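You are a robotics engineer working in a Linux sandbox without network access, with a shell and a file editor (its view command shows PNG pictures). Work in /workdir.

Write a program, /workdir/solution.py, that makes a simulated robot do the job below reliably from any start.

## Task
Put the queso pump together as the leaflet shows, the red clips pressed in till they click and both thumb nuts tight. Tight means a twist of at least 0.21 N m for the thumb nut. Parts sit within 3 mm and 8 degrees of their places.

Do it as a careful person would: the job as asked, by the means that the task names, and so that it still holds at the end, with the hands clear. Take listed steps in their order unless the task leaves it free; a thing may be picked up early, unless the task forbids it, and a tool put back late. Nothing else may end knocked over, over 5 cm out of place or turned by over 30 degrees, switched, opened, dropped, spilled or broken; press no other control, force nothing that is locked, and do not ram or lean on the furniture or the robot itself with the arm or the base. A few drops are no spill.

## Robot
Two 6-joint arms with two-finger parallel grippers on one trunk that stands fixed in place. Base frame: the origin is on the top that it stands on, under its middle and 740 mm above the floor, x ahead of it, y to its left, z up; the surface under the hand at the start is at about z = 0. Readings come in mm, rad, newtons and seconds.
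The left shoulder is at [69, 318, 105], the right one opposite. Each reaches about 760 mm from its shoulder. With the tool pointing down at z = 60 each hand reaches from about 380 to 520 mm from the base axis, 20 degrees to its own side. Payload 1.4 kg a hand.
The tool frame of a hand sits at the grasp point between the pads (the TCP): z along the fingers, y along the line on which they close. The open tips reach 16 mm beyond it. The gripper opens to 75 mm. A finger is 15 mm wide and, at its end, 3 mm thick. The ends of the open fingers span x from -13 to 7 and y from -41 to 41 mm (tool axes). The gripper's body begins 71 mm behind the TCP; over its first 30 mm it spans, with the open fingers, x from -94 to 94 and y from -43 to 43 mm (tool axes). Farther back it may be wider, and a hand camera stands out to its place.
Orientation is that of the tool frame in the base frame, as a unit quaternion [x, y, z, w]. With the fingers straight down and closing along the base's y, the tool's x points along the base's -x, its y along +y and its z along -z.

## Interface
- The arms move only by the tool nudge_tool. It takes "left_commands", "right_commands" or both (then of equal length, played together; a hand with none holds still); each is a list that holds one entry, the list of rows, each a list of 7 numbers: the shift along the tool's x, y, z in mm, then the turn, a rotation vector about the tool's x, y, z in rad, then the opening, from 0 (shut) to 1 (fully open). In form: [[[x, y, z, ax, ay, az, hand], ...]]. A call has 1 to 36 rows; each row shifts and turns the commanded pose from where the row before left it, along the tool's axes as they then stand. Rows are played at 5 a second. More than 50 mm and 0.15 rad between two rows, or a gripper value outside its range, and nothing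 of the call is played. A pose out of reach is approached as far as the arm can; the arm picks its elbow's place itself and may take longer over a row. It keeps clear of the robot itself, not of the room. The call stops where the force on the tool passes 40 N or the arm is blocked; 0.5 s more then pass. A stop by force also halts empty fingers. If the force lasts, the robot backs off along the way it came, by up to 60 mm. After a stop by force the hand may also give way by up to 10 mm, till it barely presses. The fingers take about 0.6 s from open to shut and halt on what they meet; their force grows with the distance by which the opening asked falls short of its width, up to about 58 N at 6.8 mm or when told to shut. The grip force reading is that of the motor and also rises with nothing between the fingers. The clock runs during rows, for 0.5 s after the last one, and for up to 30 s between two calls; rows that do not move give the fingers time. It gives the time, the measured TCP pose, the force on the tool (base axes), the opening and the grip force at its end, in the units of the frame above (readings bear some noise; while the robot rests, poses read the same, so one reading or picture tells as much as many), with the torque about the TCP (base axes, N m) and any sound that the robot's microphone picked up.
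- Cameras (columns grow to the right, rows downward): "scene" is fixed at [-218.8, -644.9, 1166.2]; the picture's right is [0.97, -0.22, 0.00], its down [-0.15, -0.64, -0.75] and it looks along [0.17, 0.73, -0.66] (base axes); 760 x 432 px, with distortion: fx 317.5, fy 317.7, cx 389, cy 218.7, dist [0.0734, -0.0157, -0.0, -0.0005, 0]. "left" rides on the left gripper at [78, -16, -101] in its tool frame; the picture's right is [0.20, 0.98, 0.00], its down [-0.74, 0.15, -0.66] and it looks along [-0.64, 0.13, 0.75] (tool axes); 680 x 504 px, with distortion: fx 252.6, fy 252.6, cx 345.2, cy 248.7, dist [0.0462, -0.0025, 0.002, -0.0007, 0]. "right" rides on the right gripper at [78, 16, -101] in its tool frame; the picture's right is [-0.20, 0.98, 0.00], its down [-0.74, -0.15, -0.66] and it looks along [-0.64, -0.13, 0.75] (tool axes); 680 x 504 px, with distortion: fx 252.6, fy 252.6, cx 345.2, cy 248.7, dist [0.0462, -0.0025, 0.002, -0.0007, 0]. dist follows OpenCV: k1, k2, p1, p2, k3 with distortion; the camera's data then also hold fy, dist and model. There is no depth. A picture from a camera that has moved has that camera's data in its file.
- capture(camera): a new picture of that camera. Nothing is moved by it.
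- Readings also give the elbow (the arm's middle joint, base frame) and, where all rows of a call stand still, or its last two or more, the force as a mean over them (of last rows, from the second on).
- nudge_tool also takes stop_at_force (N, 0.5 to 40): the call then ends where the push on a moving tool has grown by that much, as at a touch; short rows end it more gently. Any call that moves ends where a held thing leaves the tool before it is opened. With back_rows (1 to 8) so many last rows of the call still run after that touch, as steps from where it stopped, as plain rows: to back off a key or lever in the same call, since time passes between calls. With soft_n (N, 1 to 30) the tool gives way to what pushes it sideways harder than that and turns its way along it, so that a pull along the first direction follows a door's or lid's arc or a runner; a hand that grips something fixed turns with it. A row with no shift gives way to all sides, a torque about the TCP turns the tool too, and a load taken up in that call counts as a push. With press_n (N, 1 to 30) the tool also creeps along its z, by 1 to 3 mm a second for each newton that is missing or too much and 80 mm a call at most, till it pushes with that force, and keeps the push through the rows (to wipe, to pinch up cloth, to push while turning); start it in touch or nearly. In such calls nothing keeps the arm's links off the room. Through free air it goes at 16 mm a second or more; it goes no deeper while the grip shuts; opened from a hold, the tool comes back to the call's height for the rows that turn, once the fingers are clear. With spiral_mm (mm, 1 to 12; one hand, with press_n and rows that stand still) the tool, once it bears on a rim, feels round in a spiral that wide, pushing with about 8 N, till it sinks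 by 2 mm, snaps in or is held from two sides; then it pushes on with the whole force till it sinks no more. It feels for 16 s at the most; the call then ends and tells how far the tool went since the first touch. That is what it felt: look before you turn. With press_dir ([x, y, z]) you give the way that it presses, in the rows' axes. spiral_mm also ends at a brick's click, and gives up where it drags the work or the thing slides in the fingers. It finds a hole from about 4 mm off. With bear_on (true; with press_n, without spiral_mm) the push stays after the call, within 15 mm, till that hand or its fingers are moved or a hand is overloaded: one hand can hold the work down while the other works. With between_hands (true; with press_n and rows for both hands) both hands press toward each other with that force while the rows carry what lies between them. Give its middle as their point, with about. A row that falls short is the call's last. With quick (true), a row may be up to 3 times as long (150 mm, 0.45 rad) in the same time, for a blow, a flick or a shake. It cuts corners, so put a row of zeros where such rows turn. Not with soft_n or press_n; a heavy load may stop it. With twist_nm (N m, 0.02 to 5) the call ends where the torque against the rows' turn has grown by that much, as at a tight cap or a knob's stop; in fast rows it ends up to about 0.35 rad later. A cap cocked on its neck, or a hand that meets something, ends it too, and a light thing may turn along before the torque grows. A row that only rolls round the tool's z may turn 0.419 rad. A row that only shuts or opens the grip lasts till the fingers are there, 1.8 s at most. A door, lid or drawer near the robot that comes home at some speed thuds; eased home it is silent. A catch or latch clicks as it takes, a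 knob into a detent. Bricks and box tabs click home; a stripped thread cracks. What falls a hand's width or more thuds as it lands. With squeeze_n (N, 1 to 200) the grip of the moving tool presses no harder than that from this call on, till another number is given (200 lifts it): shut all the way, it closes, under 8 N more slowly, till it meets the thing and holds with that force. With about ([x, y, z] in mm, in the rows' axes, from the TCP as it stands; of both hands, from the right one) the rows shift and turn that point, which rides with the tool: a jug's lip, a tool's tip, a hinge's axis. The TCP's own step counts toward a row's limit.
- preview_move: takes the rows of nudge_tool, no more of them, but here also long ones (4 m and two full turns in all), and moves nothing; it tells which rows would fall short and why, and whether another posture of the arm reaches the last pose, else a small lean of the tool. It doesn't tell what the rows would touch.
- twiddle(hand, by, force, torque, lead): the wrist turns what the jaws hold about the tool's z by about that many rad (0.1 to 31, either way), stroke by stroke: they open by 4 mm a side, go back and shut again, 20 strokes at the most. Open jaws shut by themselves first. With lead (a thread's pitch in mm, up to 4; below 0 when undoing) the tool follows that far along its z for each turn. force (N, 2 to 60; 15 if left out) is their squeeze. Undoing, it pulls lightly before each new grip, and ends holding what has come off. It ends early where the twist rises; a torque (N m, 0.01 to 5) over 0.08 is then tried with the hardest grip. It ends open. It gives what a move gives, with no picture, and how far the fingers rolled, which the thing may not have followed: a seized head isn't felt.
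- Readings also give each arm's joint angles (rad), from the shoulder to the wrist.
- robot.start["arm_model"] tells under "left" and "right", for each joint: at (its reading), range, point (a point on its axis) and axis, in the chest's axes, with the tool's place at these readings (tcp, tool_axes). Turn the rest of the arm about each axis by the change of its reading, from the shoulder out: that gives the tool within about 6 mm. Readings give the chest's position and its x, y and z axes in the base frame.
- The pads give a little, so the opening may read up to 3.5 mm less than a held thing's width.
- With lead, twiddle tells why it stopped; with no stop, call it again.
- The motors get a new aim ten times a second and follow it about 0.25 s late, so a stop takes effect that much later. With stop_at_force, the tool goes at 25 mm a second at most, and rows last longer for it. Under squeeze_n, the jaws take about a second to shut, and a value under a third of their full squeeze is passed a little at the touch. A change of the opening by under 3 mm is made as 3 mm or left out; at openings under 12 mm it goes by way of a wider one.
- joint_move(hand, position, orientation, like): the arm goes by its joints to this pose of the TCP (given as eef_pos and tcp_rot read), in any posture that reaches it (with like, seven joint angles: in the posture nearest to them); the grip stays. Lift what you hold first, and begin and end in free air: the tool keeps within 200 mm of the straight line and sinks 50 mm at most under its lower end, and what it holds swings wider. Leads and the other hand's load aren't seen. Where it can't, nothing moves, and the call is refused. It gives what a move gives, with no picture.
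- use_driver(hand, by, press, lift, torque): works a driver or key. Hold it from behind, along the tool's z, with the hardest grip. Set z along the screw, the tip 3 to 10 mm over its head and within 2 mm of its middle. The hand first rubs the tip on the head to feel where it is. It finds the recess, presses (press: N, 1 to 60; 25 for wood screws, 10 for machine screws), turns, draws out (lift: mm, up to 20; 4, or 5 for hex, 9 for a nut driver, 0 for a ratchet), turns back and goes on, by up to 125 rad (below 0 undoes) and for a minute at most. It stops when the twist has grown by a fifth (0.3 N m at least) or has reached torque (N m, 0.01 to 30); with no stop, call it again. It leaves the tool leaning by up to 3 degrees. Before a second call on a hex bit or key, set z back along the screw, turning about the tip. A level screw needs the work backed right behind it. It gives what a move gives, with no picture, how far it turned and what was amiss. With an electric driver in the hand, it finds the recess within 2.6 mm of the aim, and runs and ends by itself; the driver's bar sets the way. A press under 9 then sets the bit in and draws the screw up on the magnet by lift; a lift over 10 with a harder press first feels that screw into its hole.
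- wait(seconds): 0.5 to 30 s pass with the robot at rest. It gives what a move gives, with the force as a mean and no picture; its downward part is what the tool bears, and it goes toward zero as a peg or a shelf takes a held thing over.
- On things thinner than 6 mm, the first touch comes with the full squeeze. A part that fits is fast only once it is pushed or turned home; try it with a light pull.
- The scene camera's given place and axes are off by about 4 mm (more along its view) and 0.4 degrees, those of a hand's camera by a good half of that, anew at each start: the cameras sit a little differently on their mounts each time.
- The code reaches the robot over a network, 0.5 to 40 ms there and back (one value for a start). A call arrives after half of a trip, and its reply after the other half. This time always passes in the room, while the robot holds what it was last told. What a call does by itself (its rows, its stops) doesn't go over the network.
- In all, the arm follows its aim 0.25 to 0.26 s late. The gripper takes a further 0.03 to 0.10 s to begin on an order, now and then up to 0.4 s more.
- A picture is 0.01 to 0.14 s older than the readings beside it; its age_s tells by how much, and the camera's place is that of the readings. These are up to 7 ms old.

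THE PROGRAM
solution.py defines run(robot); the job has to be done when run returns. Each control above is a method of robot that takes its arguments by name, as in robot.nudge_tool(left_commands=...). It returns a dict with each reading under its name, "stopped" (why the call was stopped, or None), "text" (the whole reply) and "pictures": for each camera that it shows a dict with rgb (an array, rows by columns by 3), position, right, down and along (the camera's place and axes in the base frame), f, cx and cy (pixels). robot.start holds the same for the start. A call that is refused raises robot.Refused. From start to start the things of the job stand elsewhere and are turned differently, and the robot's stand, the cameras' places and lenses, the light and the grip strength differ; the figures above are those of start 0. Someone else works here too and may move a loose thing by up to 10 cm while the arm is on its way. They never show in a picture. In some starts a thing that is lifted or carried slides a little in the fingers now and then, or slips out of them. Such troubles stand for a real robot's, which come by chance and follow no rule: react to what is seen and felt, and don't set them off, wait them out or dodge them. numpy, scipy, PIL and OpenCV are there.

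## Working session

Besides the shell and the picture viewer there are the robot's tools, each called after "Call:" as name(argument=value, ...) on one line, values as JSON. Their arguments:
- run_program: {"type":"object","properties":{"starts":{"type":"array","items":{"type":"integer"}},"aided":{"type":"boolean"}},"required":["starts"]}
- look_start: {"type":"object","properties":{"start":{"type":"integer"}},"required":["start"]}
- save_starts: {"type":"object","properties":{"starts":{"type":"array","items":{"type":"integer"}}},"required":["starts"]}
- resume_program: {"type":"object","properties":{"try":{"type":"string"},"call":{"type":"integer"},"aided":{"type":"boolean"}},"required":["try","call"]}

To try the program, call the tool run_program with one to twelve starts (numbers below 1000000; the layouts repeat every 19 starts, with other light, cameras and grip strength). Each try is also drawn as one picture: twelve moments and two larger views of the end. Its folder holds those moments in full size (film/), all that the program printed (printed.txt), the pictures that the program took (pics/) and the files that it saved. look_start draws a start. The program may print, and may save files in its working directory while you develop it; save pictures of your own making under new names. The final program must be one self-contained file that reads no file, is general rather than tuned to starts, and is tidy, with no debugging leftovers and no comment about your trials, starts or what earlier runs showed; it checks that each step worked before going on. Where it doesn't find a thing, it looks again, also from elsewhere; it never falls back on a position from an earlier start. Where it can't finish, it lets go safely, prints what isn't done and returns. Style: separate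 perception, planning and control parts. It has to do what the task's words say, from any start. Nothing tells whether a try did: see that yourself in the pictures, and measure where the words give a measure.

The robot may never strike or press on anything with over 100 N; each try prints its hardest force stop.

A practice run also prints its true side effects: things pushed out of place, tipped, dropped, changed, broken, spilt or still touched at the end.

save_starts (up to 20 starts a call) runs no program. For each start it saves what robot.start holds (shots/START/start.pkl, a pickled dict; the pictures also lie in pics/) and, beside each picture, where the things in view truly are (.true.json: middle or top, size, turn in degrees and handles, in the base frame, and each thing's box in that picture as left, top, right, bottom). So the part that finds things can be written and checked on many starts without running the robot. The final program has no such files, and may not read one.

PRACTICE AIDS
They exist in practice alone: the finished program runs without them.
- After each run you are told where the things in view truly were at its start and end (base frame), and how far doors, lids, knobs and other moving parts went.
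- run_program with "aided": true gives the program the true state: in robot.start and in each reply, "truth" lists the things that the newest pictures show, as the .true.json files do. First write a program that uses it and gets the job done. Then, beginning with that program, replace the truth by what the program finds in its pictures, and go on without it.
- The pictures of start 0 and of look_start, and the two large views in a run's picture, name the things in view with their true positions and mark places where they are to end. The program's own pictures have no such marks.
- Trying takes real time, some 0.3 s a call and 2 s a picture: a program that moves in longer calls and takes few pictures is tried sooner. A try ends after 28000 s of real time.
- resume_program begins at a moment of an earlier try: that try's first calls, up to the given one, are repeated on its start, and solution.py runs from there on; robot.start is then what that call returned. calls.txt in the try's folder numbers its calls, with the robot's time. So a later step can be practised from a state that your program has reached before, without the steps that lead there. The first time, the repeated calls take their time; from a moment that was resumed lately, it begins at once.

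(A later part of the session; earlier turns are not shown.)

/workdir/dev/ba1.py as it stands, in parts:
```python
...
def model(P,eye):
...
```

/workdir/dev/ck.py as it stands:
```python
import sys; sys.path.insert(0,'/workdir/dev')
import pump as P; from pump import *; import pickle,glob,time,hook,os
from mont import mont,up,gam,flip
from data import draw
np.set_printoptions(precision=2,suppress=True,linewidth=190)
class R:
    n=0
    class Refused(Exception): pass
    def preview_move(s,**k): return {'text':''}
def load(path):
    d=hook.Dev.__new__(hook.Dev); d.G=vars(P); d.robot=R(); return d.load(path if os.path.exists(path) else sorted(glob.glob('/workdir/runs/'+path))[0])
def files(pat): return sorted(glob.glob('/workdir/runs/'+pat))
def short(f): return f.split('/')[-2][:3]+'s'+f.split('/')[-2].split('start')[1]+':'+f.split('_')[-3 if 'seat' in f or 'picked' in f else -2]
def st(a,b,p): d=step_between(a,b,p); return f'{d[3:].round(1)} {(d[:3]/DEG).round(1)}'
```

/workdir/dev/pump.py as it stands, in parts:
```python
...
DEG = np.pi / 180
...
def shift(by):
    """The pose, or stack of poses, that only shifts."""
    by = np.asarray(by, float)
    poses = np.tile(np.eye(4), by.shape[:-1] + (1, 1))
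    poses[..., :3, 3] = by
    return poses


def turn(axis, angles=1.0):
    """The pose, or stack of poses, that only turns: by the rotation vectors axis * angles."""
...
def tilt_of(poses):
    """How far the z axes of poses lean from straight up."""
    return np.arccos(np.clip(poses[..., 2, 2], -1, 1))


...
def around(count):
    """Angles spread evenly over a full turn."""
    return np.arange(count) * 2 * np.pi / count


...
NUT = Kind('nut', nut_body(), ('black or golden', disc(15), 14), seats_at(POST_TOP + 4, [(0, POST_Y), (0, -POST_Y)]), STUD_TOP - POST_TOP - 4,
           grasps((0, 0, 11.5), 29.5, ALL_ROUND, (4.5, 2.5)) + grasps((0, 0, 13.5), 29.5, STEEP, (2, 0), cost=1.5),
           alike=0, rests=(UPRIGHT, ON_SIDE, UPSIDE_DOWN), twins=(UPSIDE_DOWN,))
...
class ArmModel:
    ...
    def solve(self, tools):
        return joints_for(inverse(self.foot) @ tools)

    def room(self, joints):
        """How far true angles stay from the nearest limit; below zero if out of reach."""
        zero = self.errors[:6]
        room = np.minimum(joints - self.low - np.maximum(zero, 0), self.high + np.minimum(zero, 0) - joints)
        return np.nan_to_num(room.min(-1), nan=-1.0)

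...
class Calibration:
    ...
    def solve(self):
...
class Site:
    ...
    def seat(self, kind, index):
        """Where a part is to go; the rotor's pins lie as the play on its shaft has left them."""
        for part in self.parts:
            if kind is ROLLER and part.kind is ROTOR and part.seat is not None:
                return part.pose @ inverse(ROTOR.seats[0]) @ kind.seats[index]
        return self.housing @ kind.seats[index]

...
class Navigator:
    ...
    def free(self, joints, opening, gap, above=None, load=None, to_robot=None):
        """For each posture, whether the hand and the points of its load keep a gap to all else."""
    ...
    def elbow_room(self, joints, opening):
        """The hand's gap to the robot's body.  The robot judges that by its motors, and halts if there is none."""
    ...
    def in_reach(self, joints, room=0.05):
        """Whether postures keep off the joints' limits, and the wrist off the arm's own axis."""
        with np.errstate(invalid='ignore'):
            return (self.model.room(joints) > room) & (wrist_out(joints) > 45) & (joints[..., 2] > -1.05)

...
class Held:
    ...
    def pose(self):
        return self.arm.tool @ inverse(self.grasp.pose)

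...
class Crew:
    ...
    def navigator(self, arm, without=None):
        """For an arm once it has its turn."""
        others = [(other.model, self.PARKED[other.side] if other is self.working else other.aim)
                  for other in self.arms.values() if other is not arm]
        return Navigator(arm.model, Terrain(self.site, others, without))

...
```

```bash
cd /workdir/dev; ls ../runs/024_start207/ck*nut* | sed 's/.*\///' | tr '\n' ' '; sed -n 1,118p ../src/20_shapes.py | grep -v '^$' | head -112; cat > t_x.py <<'E'
from ck import *
fs=[f for f in files('024_start207/ck_*_nut.pkl') if 'seat' not in f and 'picked' not in f and 'insp' not in f]
job=load(fs[-1]); crew=job.crew; site=crew.site; nut=[p for p in site.parts if p.kind is NUT and not p.tight][0]; print(fs[-1],nut.middle)
nav=crew.navigator(crew.ready[0],nut); seat=site.seat(NUT,nut.seat)@shift(2*Z); print((nav.model.errors[:6]/DEG).round(1))
for g in [g for g in NUT.grasps if not g.cost]:
    T=seat@turn(Z,around(72))@g.pose; lean=180-tilt_of(T[0])/DEG
    if lean>62 or g.pose[0,2]<-1e-6: continue
    q=nav.model.solve(T); room=nav.model.room(q); ok=nav.in_reach(q); s=''
    for i in range(72):
        s+='.' if not np.isfinite(q[i]).all() else '012345'[np.nanargmin(np.minimum(q[i]-nav.model.low,nav.model.high-q[i]))] if room[i]<=0.05 else 'w' if not ok[i] else 'R' if nav.elbow_room(q[i][None],36)[0]<3 else '#' if nav.free(q[i][None],36,1,.3)[0] else 't'
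    print(f'{lean:3.0f}',s)
E
OMP_NUM_THREADS=1 python3 t_x.py
```

```text
ck_0509_insp_nut.pkl ck_0520_picked_nut.pkl ck_0537_nut.pkl ck_0537_seat_nut.pkl ck_0608_nut.pkl ck_0608_seat_nut.pkl ck_0612_insp_nut.pkl ck_0620_picked_nut.pkl ck_0637_nut.pkl ck_0637_seat_nut.pkl ck_1375_seat_nut.pkl ck_1379_seat_nut.pkl # ----------------------------------------------------------------------------------------------
# Shapes
# ----------------------------------------------------------------------------------------------
class Body:
    """A rigid thing: a union of convex solids, and the lines that a camera sees of it."""
    def __init__(self, spacing=2.5):
        self.spacing = spacing
        self.solids = []
        self.lines = []
    def solid(self, *corners):
        self.solids.append(np.vstack(corners))
    def line(self, start, end, radius=0.0):
        """A sharp edge or, with a radius, the two flanks of a rod with this axis."""
        start, end = np.asarray(start, float), np.asarray(end, float)
        count = max(1, round(norm(end - start) / self.spacing))
        for part in (np.arange(count) + 0.5) / count:
            for flank in {radius, -radius}:
                self.lines.append([*(start + part * (end - start)), *(end - start) / count, flank])
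    def outline(self, corners, z, closed=True):
        corners = lifted(corners, z)
        for start, end in zip(corners, np.roll(corners, -1, 0)[:None if closed else -1]):
            self.line(start, end)
    def arc(self, radius, z, centre=(0, 0), span=2 * np.pi, thickness=0.0):
        """A round edge, or the flanks of a bent rod; its middle lies toward +x."""
        count = max(8, round(radius * span / self.spacing))
        for angle in ((np.arange(count) + 0.5) / count - 0.5) * span:
            along = np.array([-np.sin(angle), np.cos(angle), 0]) * radius * span / count
            for flank in {thickness, -thickness}:
                self.lines.append([*ring(radius, [angle], centre)[0], z, *along, flank])
    def block(self, corners, z0, z1):
        """A prism whose edges are not drawn."""
        self.solid(lifted(corners, z0), lifted(corners, z1))
    def prism(self, corners, z0, z1):
        self.block(corners, z0, z1)
        self.outline(corners, z0)
        self.outline(corners, z1)
        for corner in corners:
            self.line((*corner, z0), (*corner, z1))
    def cylinder(self, radius, z0, z1, centre=(0, 0), bore=None):
        self.block(ring(radius, around(12 if radius < 9 else 20), centre), z0, z1)
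        self.line((*centre, z0), (*centre, z1), radius)
        for z in (z0, z1):
            self.arc(radius, z, centre)
            if bore:
                self.arc(bore, z, centre)
    @cached_property
    def corners(self):
        return np.vstack(self.solids)
    @cached_property
    def middle(self):
        return (self.corners.min(0) + self.corners.max(0)) / 2
    @cached_property
    def radius(self):
        return norm(self.corners - self.middle, axis=1).max()
    @cached_property
    def samples(self):
        return np.array(self.lines)
    @cached_property
    def faces(self):
        """The planes of all solids, and the index at which each solid's planes begin."""
        planes = [np.unique(ConvexHull(s).equations.round(3), axis=0) for s in self.solids]
        return np.vstack(planes).astype('f4'), np.cumsum([0] + [len(p) for p in planes[:-1]])
    def hides(self, points, eye, grown=-0.35):
        """For each point, whether the body stands between it and the eye."""
        rays = points - eye
        nearest = np.clip(rays @ (self.middle - eye) / np.sum(rays * rays, 1), 0, 1)
        hidden = norm(eye + nearest[:, None] * rays - self.middle, axis=1) < self.radius + 1
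        if hidden.any():
            planes, firsts = self.faces
            at_point = planes[:, :3] @ points[hidden].T.astype('f4') + (planes[:, 3:] - grown)
            at_eye = planes[:, :3] @ eye[:, None].astype('f4') + (planes[:, 3:] - grown)
            crossing = at_point / (at_point - at_eye + 1e-9)
            enters = np.where(at_point > 0, np.where(at_eye > 0, 2, crossing), 0)
            leaves = np.where(at_eye > 0, crossing, 1)
            hidden[hidden] = (np.maximum.reduceat(enters, firsts) < np.minimum.reduceat(leaves, firsts)).any(0)
        return hidden
    def edges(self, eye):
        """Points on the edges that show from an eye, and the piece of edge each stands for."""
        points, pieces, flank = self.samples[:, :3], self.samples[:, 3:6], self.samples[:, 6:]
        along = unit(pieces)
        toward = eye - points
        toward -= along * np.sum(toward * along, 1, keepdims=True)
        sine = np.clip(flank / (norm(toward, axis=1, keepdims=True) + 1e-6), -1, 1)
        toward = unit(toward)
        points = points + flank * (sine * toward + np.sqrt(1 - sine ** 2) * np.cross(along, toward))
        shown = ~self.hides(points, eye)
        return points[shown], pieces[shown]
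    def skin(self, spacing):
        """Points spread over the surface."""
        points = []
        for corners in self.solids:
            for a, b, c in corners[ConvexHull(corners).simplices]:
                steps = np.linspace(0, 1, 2 + int(2 * max(norm(b - a), norm(c - a)) / spacing))
                s, t = (grid.ravel() for grid in np.meshgrid(steps, steps))
                inside = s + t <= 1.0001
                points.append(a + np.outer(s[inside], b - a) + np.outer(t[inside], c - a))
        points = np.vstack([self.corners] + points)
        return points[np.unique(np.floor(points / spacing), axis=0, return_index=True)[1]]
# The housing's frame lies at the foot of the shaft, with x toward the round end of the race.
/workdir/runs/024_start207/ck_0637_nut.pkl [152.7  351.94 126.71]
[-0.1 -0.2 -0.6 -1.   1.4 -0.5]
 60 555555555555555555555555555555555555555555555555555555333355555533355555
 50 335555555555555555555555555555555555555555555553333333333333533333333333
 40 333333555555555555555555555555555555555555533333333333333wwwwwwww3333333
 30 33333333335555555555555555555555555555553333333333333#RRRRRRRRR######333
 20 33333333333355555555555555555555555553333333333333####RRRRRRRRRR#######3
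 10 33333333333333355555555555555555553333333333333333####RRRRRRRRR#########
  2 3333333333333333335555555555555533333333333333333333333333RRRRR333333333
```

```bash
cd /workdir; wc -l src/*; cat src/00_head.py src/70_control.py
```

```text
    53 src/00_head.py
    92 src/10_geometry.py
   292 src/20_shapes.py
   132 src/25_parts.py
   128 src/30_kinematics.py
   238 src/40_picture.py
   135 src/42_housing.py
    94 src/44_site.py
   198 src/46_parts.py
    88 src/48_tracking.py
   223 src/50_terrain.py
   173 src/55_grasping.py
    86 src/56_pushing.py
    59 src/58_views.py
   157 src/70_control.py
   157 src/75_touch.py
   100 src/80_crew.py
   146 src/82_finding.py
   244 src/85_handling.py
    99 src/90_job.py
  2894 total
"""Puts the queso pump together with two soft arms and their hand cameras.

Lengths are in mm, angles in rad, and a pose is a 4 x 4 matrix.  The parts of the program:

  Geometry    poses.
  Shapes      the pump's parts, the furniture and the hand, as convex solids with their edges.
  Kinematics  where an arm truly is, given its readings, and how to get it somewhere.
  Perception  finds things in pictures and fits their edges; calibrates the arms on the housing.
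  Planning    chooses grasps, places to turn a part over, views and paths that touch nothing.
  Control     plays paths on the soft joints, grips and presses.
  Job         the leaflet's steps, each one checked before the next.
"""
from contextlib import contextmanager
from copy import copy
from dataclasses import dataclass, field, replace
from functools import cached_property, lru_cache

import cv2
import numpy as np
from numpy.linalg import norm
from scipy.spatial import ConvexHull
from scipy.spatial.transform import Rotation

DEG = np.pi / 180


class Setback(Exception):
    """A step did not work out; the message says what was seen or felt."""


class Astray(Setback):
    """The housing is no longer where it was."""


class Slipped(Setback):
    """The robot has felt a held thing leave the fingers."""


class Lost(Exception):
    """The job cannot be finished."""


# A sum that has nothing to go on, such as a fit to an empty view, counts as a setback too.
SETBACKS = (Setback, ArithmeticError, LookupError, ValueError, RuntimeError, cv2.error)


@contextmanager
def noted():
    """Prints a setback instead of passing it on."""
    try:
        yield
    except SETBACKS as setback:
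        print(setback)
# ----------------------------------------------------------------------------------------------
# Control
# ----------------------------------------------------------------------------------------------

class Arm:
    """Drives one arm along true joint angles, making up for its errors and its friction."""

    LAG = np.array([4.0, 8.5, 8.0, 9.5, 9.0, 7.5]) * 1e-3      # behind the command, from friction
    DRAG = np.array([0, 0, 0, 0.09, 0.09, 0.09])               # s that the wrist trails the rest
    ROW_TIME, MOST_ROWS = 0.2, 36

    def __init__(self, robot, side):
        self.robot, self.side = robot, side
        start = robot.start
        tool = shift(start[side + '_eef_pos'])
        tool[:3, :3] = Rotation.from_quat(start[side + '_tcp_rot']).as_matrix()
        picture = Picture(start['pictures'][side])
        self.model = ArmModel(side, start['arm_model'][side]['range'], inverse(tool) @ picture.pose, picture)
        self.opening, self.sounds = FULL_OPENING, ''
        self.read(start)
        self.trust_reading()

    def read(self, reply):
        """Takes the motors' angles from a reply, sharpened by the finer reading of the TCP."""
        angles = np.array(reply[self.side + '_joint angles'])[READ_JOINTS]
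        angles = (angles - UPRIGHT_READING) * MIRROR[self.side]
        miss = reply[self.side + '_eef_pos'] - FOOT[self.side] - place_of(link_frames(angles)[6])
        rates = jacobian(angles)[3:]
        self.motors = angles + np.linalg.solve(rates.T @ rates + 170 ** 2 * np.eye(6), rates.T @ miss)
        self.width = reply[self.side + '_gripper_width']
        self.force = np.array(reply[self.side + '_wrist_force'])
        self.torque = np.array(reply[self.side + '_torque'])
        self.sounds += str(reply.get('heard', ''))
        self.reply = reply

    def trust_reading(self):
        """Takes the arm to be commanded to where it is."""
        self.command = self.motors.copy()
        self.aim, self.aimed_heading = self.joints, np.zeros(6)

    def trust_command(self):
        """Works out anew what the command aims at, after the model has changed."""
        motors = self.command - self.LAG * self.aimed_heading
        self.aim = motors + self.model.slip(motors, self.aimed_heading)

    @property
    def heading(self):
        return np.clip((self.command - self.motors) / self.LAG, -1, 1)

    @property
    def joints(self):
        return self.motors + self.model.slip(self.motors, self.heading)

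    @property
    def tool(self):
        return self.model.tool(self.joints)

    def picture(self):
        shot = self.robot.capture(camera=self.side)['pictures'][self.side]
        return Picture(shot, self.model, self.motors, self.heading, self.width)

    def send(self, rows, **options):
        try:
            self.read(self.robot.nudge_tool(**{self.side + '_commands': [rows]}, **options))
        except self.robot.Refused as refusal:
            return f'refused: {refusal}'
        return self.reply['stopped'] or ('fell short' if 'out of reach' in self.reply['text'] else None)

    def rows_to(self, commands):
        """The rows that take the commanded pose through these postures."""
        tools = link_frames(np.vstack([self.command, commands]))[6]
        rows = []
        for step in inverse(tools[:-1]) @ tools[1:]:
            count = int(max(norm(place_of(step)) / 49, norm(turn_of(step)) / 0.148)) + 1
            part = turn_of(step) / count
            for index in range(count):
                by = apply(turn(part, -index), place_of(step) / count)
                rows.append([*map(float, by), *map(float, part), self.opening / FULL_OPENING])
        return rows

    def commands_for(self, postures):
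        """Motor commands that bring the true angles through postures, one in each row's time."""
        steps = np.diff(np.vstack([self.aim, postures]), axis=0)
        headings = []
        for step in steps:
            self.aimed_heading = np.clip(self.aimed_heading + step / 0.003, -1, 1)
            headings.append(self.aimed_heading)
        self.aim, headings = postures[-1], np.array(headings)
        commands = postures - self.model.slip(postures - self.model.errors[:6], headings) + self.LAG * headings
        return commands + self.DRAG * np.vstack([steps[1:], np.zeros(6)]) / self.ROW_TIME

    def play(self, postures, rest=0):
        """Goes through postures, one to a row, then rests for some rows."""
        trail = np.vstack([self.aim, postures])
        commands = self.commands_for(trail[1:])
        commands = np.vstack([commands] + [commands[-1]] * rest)
        rows = self.rows_to(np.clip(commands, self.model.low + 0.004, self.model.high - 0.004))
        self.command = np.clip(commands[-1], self.model.low + 0.004, self.model.high - 0.004)
        for first in range(0, len(rows), self.MOST_ROWS):
            trouble = self.send(rows[first:first + self.MOST_ROWS])
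            if trouble and 'left the tool' in trouble:
                self.trust_reading()
                raise Slipped('it has slipped in the fingers')
            if trouble:
                self.back_off(trail, trouble)
                raise Setback(f'the {self.side} arm was stopped: {trouble}')

    def follow(self, path, speed=1.0, rest=0):
        """Goes along a path, easing in and out; speed is a share of the greatest."""
        path = between(np.vstack([self.aim, path]), 0.03)
        if len(path) > 1:
            tools = link_frames(path)[6]
            steps = inverse(tools[:-1]) @ tools[1:]
            rows = np.max([norm(place_of(steps), axis=1) / 42, norm(turn_of(steps), axis=1) / 0.125,
                           np.abs(np.diff(path, axis=0)).max(1) / 0.17], axis=0) / speed
            lengths = np.r_[0, np.cumsum(rows)]
            count = np.arange(1, int(lengths[-1]) + 4)
            paces = np.minimum(np.minimum(count, count[::-1]) / 3, 1)
            path = along(path, lengths, np.cumsum(paces) / paces.sum() * lengths[-1])
        self.play(path, rest=rest)

    def back_off(self, trail, trouble):
        """After a stop the command is unknown: sets it anew, and goes back a little along a trail."""
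        if trouble != 'fell short':
            rise = link_frames(self.motors)[6][2, :3] * 6
            self.send([[*map(float, rise), 0, 0, 0, self.opening / FULL_OPENING]] * 3)
        self.anchor()
        reached = np.abs(trail - self.joints).max(1).argmin()
        if trouble == 'fell short' and reached:
            commands = self.commands_for(trail[reached - 1::-1][:5])
            self.send(self.rows_to(commands)[:self.MOST_ROWS])
            self.anchor()

    def anchor(self):
        """Commands the arm to where it is read to be."""
        here = self.motors
        tool = shift(FOOT[self.side]) @ link_frames(here)[6]
        try:
            self.read(self.robot.joint_move(
                hand=self.side, position=place_of(tool).tolist(),
                orientation=Rotation.from_matrix(tool[:3, :3]).as_quat().tolist(),
                like=[float(angle) for angle in self.reply[self.side + '_joint angles']]))
        except self.robot.Refused:
            pass
        self.trust_reading()
        self.command = here

    def grip(self, opening, squeeze=None):
        """Opens the fingers to a width or, with a squeeze in N, shuts them on what lies between."""
        self.opening = float(np.clip(opening, 0, FULL_OPENING))
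        self.send(self.rows_to([self.command] * 2), **({'squeeze_n': squeeze} if squeeze else {}))

    def release(self, opening):
        """Opens the fingers, and eases them again if they wedge between things."""
        self.grip(max(opening, self.width + 6))
        if self.width < self.opening - 2:
            self.grip(self.width - 3)
```

```bash
cd /workdir; cat src/80_crew.py src/90_job.py
```

```text
# ----------------------------------------------------------------------------------------------
# Control: both arms at the site
# ----------------------------------------------------------------------------------------------

@dataclass
class Held:
    """A part in a hand."""
    arm: Arm
    kind: Kind
    grasp: Grasp
    origin: Reach

    @property
    def pose(self):
        return self.arm.tool @ inverse(self.grasp.pose)

    @property
    def load(self):
        return apply(inverse(self.grasp.pose), self.kind.skin)


class Crew:
    """The two arms at the site: one works while the other waits out of the way."""

    PARKED = {side: np.array([np.sign(foot[1]) * np.pi / 2, 0, -0.1, 1.35, 0, 0]) for side, foot in FOOT.items()}

    def __init__(self, robot, site):
        self.site = site
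        self.arms = {side: Arm(robot, side) for side in FOOT}
        self.ready = []              # the arms that are calibrated
        self.working = None
        self.held = None

    @property
    def spare(self):
        """The arm that is not calibrated, if there is one."""
        return next((arm for arm in self.arms.values() if arm not in self.ready), None)

    def wake(self, arm):
        """Gives an arm its first turn."""
        self.park()
        self.rise(arm)
        arm.anchor()

    def navigator(self, arm, without=None):
        """For an arm once it has its turn."""
        others = [(other.model, self.PARKED[other.side] if other is self.working else other.aim)
                  for other in self.arms.values() if other is not arm]
        return Navigator(arm.model, Terrain(self.site, others, without))

    def planner(self, kind, without=None):
        return Planner(self.site, {arm.side: self.navigator(arm, without) for arm in self.ready}, kind)

    def park(self):
        if self.working:
            self.go(self.working, self.PARKED[self.working.side], FULL_OPENING)
            self.working = None

    def rise(self, arm, opening=0.0):
        """Lifts a hand till it has room to travel, even with its fingers so far open."""
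        path = self.navigator(arm).ascent(arm.aim, max(opening, arm.width), self.held and self.held.load)
        if len(path) > 1:
            arm.follow(path, 0.35)

    def go(self, arm, posture, opening=None, rest=0):
        """Takes an arm to a posture, round all that is in the way."""
        if arm is not self.working:
            self.park()
            self.working = arm
        self.rise(arm, opening or 0.0)
        route = self.navigator(arm).route(arm.aim, posture, opening or arm.width, self.held and self.held.load)
        arm.opening = opening or arm.opening
        arm.follow(route, 0.8 if self.held else 1.0, rest)

    def go_above(self, arm, tool, height, opening=None):
        self.go(arm, self.navigator(arm).above(tool, height, opening or arm.width), opening, rest=2)

    def pictures_from(self, arm, postures):
        pictures = []
        for posture in postures:
            with noted():
                self.go(arm, posture, None if self.held else FULL_OPENING, rest=2)
                pictures.append(arm.picture())
        return pictures

    def look_at(self, points, eyes=(), without=None, facing=Z):
        """A picture of some points, by the working arm unless the other sees them much better."""
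        screens, views = self.site.screens(points.mean(0), without), []
        for arm in [self.held.arm] if self.held else self.ready:
            cost, posture = next_view(self.navigator(arm), arm.aim, points, screens, eyes, facing)
            views.append((cost + 1.5 * (arm is not self.working), arm, posture))
        cost, arm, posture = min(views, key=lambda view: view[0])
        return self.pictures_from(arm, [posture]) if np.isfinite(cost) else []

    def look_around(self, points, count, without=None, known=(), facing=Z):
        """Pictures of some points from several sides."""
        pictures = []
        for _ in range(count):
            pictures += self.look_at(points, [picture.eye for picture in [*known, *pictures]], without, facing)
        return pictures
# ----------------------------------------------------------------------------------------------
# Job: the leaflet's steps
# ----------------------------------------------------------------------------------------------

class Job:
    """Goes through the steps in their order, and tries a step again after a setback."""

    MOST_MOVES = 45
    MOST_SETBACKS = 16

    def __init__(self, crew):
        self.crew, self.site, self.handling = crew, crew.site, Handling(crew)

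    def assemble(self):
        for kind in STEPS:
            while self.left_to_do(kind):
                self.advance(kind)

    def left_to_do(self, kind):
        slack = [part for part in self.site.parts if part.kind is NUT is kind and part.seat is not None and not part.tight]
        return len(self.site.open_seats(kind)) * (1 + (kind is NUT)) + len(slack)

    def advance(self, kind):
        """Gets one more part into its seat, or one more nut tight."""
        before, setbacks, in_this_grasp, astray = self.left_to_do(kind), 0, 0, False
        self.handling.tried = []
        for _ in range(self.MOST_MOVES):
            try:
                if astray:
                    find_housing_again(self.crew)
                    astray = False
                else:
                    self.next_move(kind, to_seat=in_this_grasp < 3)
            except SETBACKS as setback:
                print(f'{kind.name}: {setback}')
                astray = astray or isinstance(setback, Astray)
                setbacks, in_this_grasp = setbacks + 1, in_this_grasp + 1
                self.regain()
            if self.left_to_do(kind) < before and not astray:
                return
            if setbacks > self.MOST_SETBACKS:
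                break
            in_this_grasp *= self.crew.held is not None
        raise Lost(f'the {kind.name} could not be put in')

    def next_move(self, kind, to_seat):
        handling = self.handling
        slack = [part for part in self.site.parts if part.kind is NUT and part.seat is not None and not part.tight]
        if slack:
            handling.screw_down(slack[0])
        elif self.crew.held:
            handling.deliver(to_seat)
        elif self.site.loose(kind) and handling.last_seen is None:
            handling.fetch(kind)
        else:
            last_seen, handling.last_seen = handling.last_seen, None
            if not hunt(self.crew, kind, last_seen, []) and not self.site.loose(kind):
                raise Lost(f'the {kind.name} is nowhere in view')

    def regain(self):
        """Gets the hand clear after a setback, and notes where a part has slipped out of it."""
        crew, held = self.crew, self.crew.held
        with noted():
            if held:
                held.arm.grip(0, held.kind.squeeze)
            if held and held.arm.width < min(held.grasp.width - 7, 8):
                self.handling.last_seen, crew.held = place_of(held.pose), None
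            if crew.working:
                crew.rise(crew.working)

    def withdraw(self):
        """Puts down what is still held, and takes the hands away."""
        for _ in range(4):
            try:
                if self.crew.held:
                    self.handling.deliver(to_seat=False)
                return self.crew.park()
            except SETBACKS as setback:
                print(setback)
                self.regain()

    def report(self):
        undone = [kind.name for kind in STEPS if self.left_to_do(kind)]
        print('not done: ' + ', '.join(undone) if undone else 'done: the pump is together and both nuts are tight')


def run(robot):
    overview = Picture(robot.start['pictures']['scene'])
    try:
        job = Job(Crew(robot, Site(find_board(robot, overview))))
    except SETBACKS as setback:
        return print(f'nothing is done: {setback}')
    try:
        survey(job.crew, overview)
        job.assemble()
    except (*SETBACKS, Lost) as trouble:
        print(trouble)
    job.withdraw()
    job.report()
```

```bash
cd /workdir; cat src/82_finding.py src/85_handling.py
```

```text
# ----------------------------------------------------------------------------------------------
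# Job: finding things
# ----------------------------------------------------------------------------------------------

AT_FOOT = 95                         # a part this near to an arm's foot may need the other arm


def find_board(robot, overview):
    """The board's rough pose, from the scene camera."""
    board = search_board([overview])
    if board is None:
        board = search_board([Picture(robot.capture(camera='scene')['pictures']['scene'])])
    if board is None:
        raise Setback('the board is not in view')
    return board


def survey(crew, overview):
    """Finds the housing and the parts, and calibrates the arms that are near them."""
    site, pictures, middle = crew.site, [], crew.site.board[1, 3]
    nearer, other = sorted(FOOT, key=lambda side: abs(FOOT[side][1] - middle))
    for side in 2 * ([nearer, other] if abs(FOOT[other][1] - middle) < 480 else [nearer]):
        if crew.arms[side] not in crew.ready:
            with noted():
                pictures += calibrate(crew, crew.arms[side])
    if not crew.ready:
        raise Lost('the housing is not found')
    site.heaps, site.surveyed = find_cloth(pictures + [overview], site), True
    mosaic = Mosaic(pictures, site, site.area)
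    for kind in (TUBE, COVER, RETAINER, ROTOR, BUSH, CLIP, NUT, ROLLER):
        search_parts(kind, len(kind.seats), mosaic, site)
    for kind in STEPS:
        while len(site.loose(kind)) < len(kind.seats) and hunt(crew, kind, None, pictures, 4):
            pass
    for part in site.loose():
        if crew.spare and norm(part.middle - FOOT[crew.ready[0].side]) < AT_FOOT:
            with noted():
                calibrate_far(crew, crew.spare, part.middle)


def calibrate(crew, arm):
    """Takes pictures of the board and the housing with one arm, and fits that arm's errors."""
    site, calibration, first = crew.site, Calibration(arm.model), not crew.ready
    crew.wake(arm)
    navigator = crew.navigator(arm)
    pictures = crew.pictures_from(arm, fan_of_views(navigator, site.board))
    picture, fit = search_housing(pictures, site.board)
    for spot in apply(site.board, [(-130, 0, 80), (-130, -170, 80), (-130, 170, 80)]):
        if not fit:
            pictures += crew.pictures_from(arm, varied(views_of(navigator, spot, (280, 340)), [arm.aim], 3))
            picture, fit = search_housing(pictures[-3:], site.board)
    if not fit:
        raise Setback('the housing is not in view')
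    if first:
        site.housing = shift((*place_of(fit.pose)[:2], BOARD_TOP)) @ turn(Z, yaw_of(fit.pose))
    calibration.landmark(HOUSING, site.housing, (0.03, 0.03, *LEVEL[2:]) if first else FIXED)
    calibration.add(HOUSING, picture, fit)
    calibration.solve()
    calibration.use_housing(pictures)
    views = views_of(navigator, apply(calibration.poses[HOUSING], RACE_TOP * Z))
    pictures += crew.pictures_from(arm, varied(views, [arm.aim], 9))
    calibration.use_housing(pictures)
    site.housing = calibration.poses[HOUSING]
    if first:
        site.board = search_board(pictures)
        if site.board is None:
            raise Setback('the board is not in view')
        site.board = fit_edges(BOARD, site.board, pictures, LEVEL, (8, 6, 4, 3, 2), site.furniture).pose
        overhangs = site.inside_board(apply(site.housing, HOUSING.corners)).min() < -20
        calibration.spreads[HOUSING] = (0.03, 0.03, 0.2, 30, 30, 3) if overhangs else LEVEL
    calibration.landmark(BOARD, site.board, LEVEL if first else FIXED)
    for _ in range(3):
        calibration.use_board(pictures, site.furniture)
    site.housing, site.board = calibration.poses[HOUSING], calibration.poses[BOARD]
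    arm.trust_command()
    crew.ready.append(arm)
    return pictures


def calibrate_far(crew, arm, place):
    """Fits the errors of an arm that is needed at a place far from it, on the housing and the board as known."""
    site, calibration = crew.site, Calibration(arm.model)
    crew.park()
    with site.in_doubt():
        crew.wake(arm)
        targets = (apply(site.housing, RACE_TOP * Z), place)
        views = np.vstack([views_of(crew.navigator(arm), target, (300, 350, 400, 450)) for target in targets])
        pictures = crew.pictures_from(arm, varied(views, [arm.aim], 12))
        crew.park()
    screens = site.bodies()[1:]
    found = [(picture, sight(HOUSING, site.housing, picture, 50, screens)) for picture in pictures]
    found = [(picture, fit) for picture, fit in found if fit]
    if not found:
        raise Setback(f'the housing is not in view of the {arm.side} arm')
    calibration.landmark(HOUSING, site.housing, FIXED)
    calibration.landmark(BOARD, site.board, FIXED)
    calibration.add(HOUSING, *max(found, key=lambda pair: pair[1].support))
    calibration.solve()
    calibration.use_housing(pictures, screens)
    for _ in range(3):
        calibration.use_board(pictures, site.furniture)
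    arm.trust_command()
    crew.ready.append(arm)


def find_housing_again(crew):
    """Looks from high up for the housing, which has been moved."""
    site, arm, pictures = crew.site, crew.working, []
    for distances in ((250, 300), (300, 360)):
        with site.in_doubt():
            views = views_of(crew.navigator(arm), apply(site.housing, RACE_TOP * Z), distances)
            pictures += crew.pictures_from(arm, varied(views, [arm.aim], 3))
        _, fit = search_housing(pictures, site.board)
        if fit:
            level = shift((*place_of(fit.pose)[:2], site.housing[2, 3])) @ turn(Z, yaw_of(fit.pose))
            return site.move_housing(fit_edges(HOUSING, level, pictures, (0.01, 0.01, 0.2, 30, 30, 1)).pose)
    raise Setback('the housing is not in view')


def hunt(crew, kind, last_seen, pictures, rounds=8):
    """Looks for one more part, near where it was last seen and then all over; tells whether it is found."""
    site, known = crew.site, len(crew.site.parts)
    places = Grid(*site.area, 20.0).places.reshape(-1, 2)
    places = np.c_[places, site.surface(places) + 10]
    places = places[crew.navigator(crew.working).terrain.height_near(places, 5) < places[:, 2] + 40]
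    worth = 1.0 * (np.min([norm(places - FOOT[arm.side], axis=1) for arm in crew.ready], 0) < 580)
    if last_seen is not None:
        worth *= 0.05 + np.exp(-0.5 * (norm(places[:, :2] - last_seen[:2], axis=1) / 80) ** 2)
    neighbours = norm(places[:, None, :2] - places[:, :2], axis=2) < 60

    def count_in(new):
        for picture in new:
            worth[picture.shows(places, site.furniture) & (norm(places - picture.eye, axis=1) < 400)] *= 0.4

    count_in(pictures)
    for _ in range(rounds):
        for _ in range(3):
            near = neighbours[(neighbours @ worth).argmax()]
            new = crew.look_at(places[near & (worth >= np.median(worth[near]))], [picture.eye for picture in pictures[-2:]])
            pictures += new
            worth[near] *= 0.6
            count_in(new)
        search_parts(kind, 1, Mosaic(pictures, site, site.area), site)
        if len(site.parts) > known:
            return True
    return False
# ----------------------------------------------------------------------------------------------
# Job: taking a part, putting it down, putting it in
# ----------------------------------------------------------------------------------------------

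class Handling:
    """Does things with parts, and keeps the site's record of them true."""

    HOVER = 3.5
    HARDEST = 200

    def __init__(self, crew):
        self.crew, self.site = crew, crew.site
        self.last_seen = None        # where a part was when it went missing
        self.tried = []              # poses of the tool from which nothing has come

    def tries_like(self, tool):
        return sum(norm(step_between(other, tool, FINGERTIP) * (90, 90, 90, 1, 1, 1)) < 45 for other in self.tried)

    def best_of(self, reaches):
        """The cheapest reach; those like earlier tries count as dearer."""
        return min(reaches, key=lambda reach: reach.cost + 1.5 * self.tries_like(reach.tool), default=None)

    def choose(self, parts, sides=None):
        """The part that is easiest to take and put in, and the reach for it if there is any."""
        crew = self.crew
        owners = {reach: part for part in parts for reach in crew.planner(part.kind, part).picks(part.pose, sides, crew.working)}
        reach = self.best_of(owners)
        return owners.get(reach, parts[0]), reach

    def lose(self, part, place):
        self.site.parts.remove(part)
        self.last_seen = place

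    def inspect(self, part):
        """Looks at a part from two sides, so as to be sure how it lies."""
        facing = part.pose[:3, 0] if part.kind is CLIP else Z
        part.close_ups = self.crew.look_around(apply(part.pose, part.kind.skin[::5]), 2, part, facing=facing)
        if part.close_ups and not follow_part(part, part.close_ups, self.site, twins=True):
            self.lose(part, part.middle)
            fit = locate(part.kind, part.pose if part.kind.large else shift(part.middle), part.close_ups, self.site)
            if fit is None:
                raise Setback('it is not where it was')
            part.pose, self.last_seen = fit.pose, None
            self.site.parts.append(part)

    def fetch(self, kind):
        """Takes a loose part, or does what it needs first: a close look, or a push."""
        part, reach = self.choose(self.site.loose(kind))
        failures = sum(norm(apply(tool, FINGERTIP) - part.middle) < kind.body.radius + 10 for tool in self.tried)
        awkward = not reach or reach.opening - reach.grasp.width < 6 or failures > 2
        if part.close_ups is None and (awkward or failures or kind.twins or not kind.rests_flat(part.pose)):
            self.inspect(part)
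        elif awkward and (push := self.choose_push(part)):
            self.push(part, push)
        elif reach:
            self.pick(part, reach)
        elif self.crew.spare:
            calibrate_far(self.crew, self.crew.spare, part.middle)
        else:
            part.close_ups = None
            raise Setback('no grasp reaches it, and it cannot be pushed')

    def choose_push(self, part):
        options = pushes(self.crew.planner(part.kind, part), part, self.crew.planner(part.kind).navigators)
        return min(options, key=lambda push: push.cost + 1.5 * self.tries_like(push.tools[0]), default=None)

    def push(self, part, push):
        """Pushes a part to a roomier place, where it has to be looked for anew."""
        crew, arm = self.crew, self.crew.arms[push.side]
        self.tried.append(push.tools[0])
        crew.go_above(arm, push.tools[0], 30, push.opening)
        land(arm, push.tools[0], 25)
        self.lose(part, part.middle + push.shift)
        postures = arm.model.solve(push.tools)
        arm.follow(postures, 0.12, rest=1)
        arm.follow(postures[-2:-1], 0.2)
        crew.rise(arm)

    def pick(self, part, reach):
        """Takes a loose part, after a last look at it from just above."""
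        crew, kind = self.crew, part.kind
        arm = crew.arms[reach.side]
        pictures = [picture for picture in part.close_ups or () if picture.arm is arm.model and not kind.rests_flat(part.pose)]
        self.tried.append(reach.tool)
        for _ in range(3):
            crew.go_above(arm, reach.tool, 45, reach.opening)
            pictures.append(arm.picture())
            if not follow_part(part, pictures, self.site):
                self.lose(part, part.middle)
                raise Setback('it is not where it was')
            planned, (_, reach) = self.tried.pop(), self.choose([part], [arm.side])
            self.tried.append(reach.tool if reach else planned)
            if reach is None:
                raise Setback('the grasp does not fit')
            if norm(step_between(planned, reach.tool, FINGERTIP) * (60, 60, 60, 1, 1, 1)) < 16:
                break
        else:
            crew.go_above(arm, reach.tool, 45, reach.opening)
        arm.opening, part.close_ups = reach.opening, None
        miss = land(arm, reach.tool, 25)
        if norm(miss) > 5:
            raise Setback(f'the fingers stop {norm(miss):.0f} mm from their place')
        arm.grip(0, kind.squeeze)
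        width = arm.width
        if not -5.5 < width - reach.grasp.width < 3:
            arm.release(reach.opening)
            raise Setback(f'the fingers shut to {width:.0f} mm instead of {reach.grasp.width:.0f}')
        self.site.parts.remove(part)
        self.tried.pop()
        crew.held = Held(arm, kind, first_held(reach, kind, arm.picture()), replace(reach, seat=None, lift=1.5))
        crew.rise(arm)

    def check_grasp(self):
        """Looks at the part in the hand, which may have slid; gives the picture."""
        held = self.crew.held
        picture = held.arm.picture()
        grasp = follow_held(held.kind, held.grasp, picture)
        if grasp is None:
            raise Setback('it does not show between the fingers')
        held.grasp = grasp
        return picture

    def deliver(self, to_seat=True):
        """Takes the held part to its seat, or puts it down to be taken anew."""
        held = self.crew.held
        if to_seat:
            self.check_grasp()
        reach = self.best_of(self.crew.planner(held.kind).places(held.arm, held.grasp, to_seat)) or held.origin
        self.tried.append(reach.tool)
        if reach.seat is None:
            self.put_down(reach)
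        else:
            self.put_in(reach)
        self.tried.pop()

    def let_go(self, opening):
        held = self.crew.held
        part = Part(held.kind, held.pose)
        held.arm.release(opening)
        self.crew.held = None
        self.site.parts.append(part)
        self.crew.rise(held.arm)
        return part

    def put_down(self, reach):
        crew, held = self.crew, self.crew.held
        crew.go_above(held.arm, reach.tool, 20)
        held.grasp = follow_held(held.kind, held.grasp, held.arm.picture()) or held.grasp
        tool = shift((reach.lift - 0.5) * Z) @ reach.pose @ held.grasp.pose
        held.arm.follow(line_of(held.arm, tool, Z, (15, 10, 5, 0)), 0.1, rest=1)
        self.let_go(reach.opening).pose = reach.pose

    def line_up(self, reach):
        """Brings the held part exactly over its seat; gives the run-up and the tool's pose there."""
        crew, site, held = self.crew, self.site, self.crew.held
        kind, arm = held.kind, held.arm
        up = site.housing[:3, 2]
        raised = shift((kind.entry + self.HOVER) * up)
        tool = raised @ reach.tool
        run_up = RunUp(arm, tool, up)
        crew.go(arm, run_up.start(tool))
        for _ in range(4):
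            run_up.to(tool)
            picture = self.check_grasp()
            in_hand = [(kind.body, held.pose)]
            back = register(picture, site, in_hand)
            if kind is ROLLER:
                follow_rotor([picture], site, in_hand)
            wanted = kind.nearest_alike(raised @ back @ site.seat(kind, reach.seat), held.pose)
            tool = wanted @ held.grasp.pose
            miss = step_between(wanted, held.pose, kind.lowest(wanted))
            if norm(miss[3:]) > 15 or norm(miss[:3]) > 12 * DEG:
                raise Setback('it is no longer in line with its seat')
            if norm(miss[3:5]) < 0.8 and norm(miss[:3]) * kind.body.radius < 1.0 and abs(miss[5]) < 1.5:
                break
        return run_up, tool

    def put_in(self, reach):
        """Lowers the held part onto its seat, feeling how far it goes, and lets go of it."""
        held = self.crew.held
        kind, arm = held.kind, held.arm
        run_up, tool = self.line_up(reach)
        way = kind.entry - (THREAD if kind is NUT else reach.lift)
        arm.sounds = ''
        left = way - run_up.insert(tool, self.HOVER, way)
        if left > (min(10, way - 12) if kind in (BUSH, ROTOR, ROLLER) else 2.5):
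            raise Setback(f'it sticks {left:.0f} mm above its seat')
        if kind is CLIP:
            arm.grip(0, self.HARDEST)
            if not press(arm, -run_up.direction, apply(held.pose, kind.body.middle), 42):
                raise Setback('it does not click')
        part = self.let_go(min(reach.opening, held.grasp.width + 7) if kind is ROLLER else reach.opening)
        self.check_seat(part, reach.seat, THREAD * (kind is NUT))

    def look_at_seat(self, part, index, height=0.0):
        """Looks from several sides at a part that has been put in; gives its fit and its miss."""
        site, kind = self.site, part.kind
        part.seat, pictures = index, []
        part.pose = kind.nearest_alike(site.seat(kind, index) @ shift(height * Z), part.pose)
        for _ in range(2):
            skin = apply(part.pose, kind.skin)
            top = skin[skin[:, 2] > part.middle[2]]
            for picture in self.crew.look_around(top[::1 + len(top) // 30], 2, part, pictures):
                register(picture, site)
                pictures.append(picture)
            fit = fit_at_seat(part, part.pose @ shift(-height * Z), pictures, site)
            miss = step_between(part.pose, fit.pose, kind.body.middle)
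            seated = fit.support > 0.4 and norm(miss[3:5]) < 2.8 and miss[5] < 3.0 and norm(miss[:2]) < 6 * DEG
            if seated:
                break
        return seated, fit, miss

    def check_seat(self, part, index, height=0.0):
        """Notes a part as put in if it sits in its seat, or at a height over it."""
        seated, fit, miss = self.look_at_seat(part, index, height)
        if seated:
            part.pose = moved(part.pose, miss * (0, 0, 1, 1, 1, 0), place_of(part.pose))
        elif fit.support > 0.4:
            part.pose, part.seat = fit.pose, None
            raise Setback(f'it lies {norm(miss[3:]):.1f} mm and {norm(miss[:2]) / DEG:.0f} degrees from its seat')
        else:
            self.lose(part, part.middle)
            raise Setback('it does not show in its seat')

    def screw_down(self, nut):
        """Runs a nut down its stud and tightens it."""
        crew, site = self.crew, self.site
        if self.tried:
            self.check_seat(nut, nut.seat, THREAD)
        side, opening, tools = crew.planner(NUT, nut).stroke(site.seat(NUT, nut.seat), crew.working)
        arm, planned = crew.arms[side], site.housing
        self.tried.append(tools[0])
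        crew.go_above(arm, tools[0], 30, opening)
        change = register(arm.picture(), site) @ site.housing @ inverse(planned)
        if norm(step_between(np.eye(4), change, nut.middle)[3:]) > 8:
            raise Setback('its stud is not where it was')
        land(arm, change @ tools[0], 22)
        tight = Screwing(arm, change @ tools, opening, site.seat(NUT, nut.seat)).screw(THREAD / PITCH + 3)
        crew.rise(arm)
        if not tight:
            raise Setback('it does not get tight')
        if not self.look_at_seat(nut, nut.seat)[0]:
            raise Setback('it is tight, but does not show on the cover')
        nut.tight = True
```

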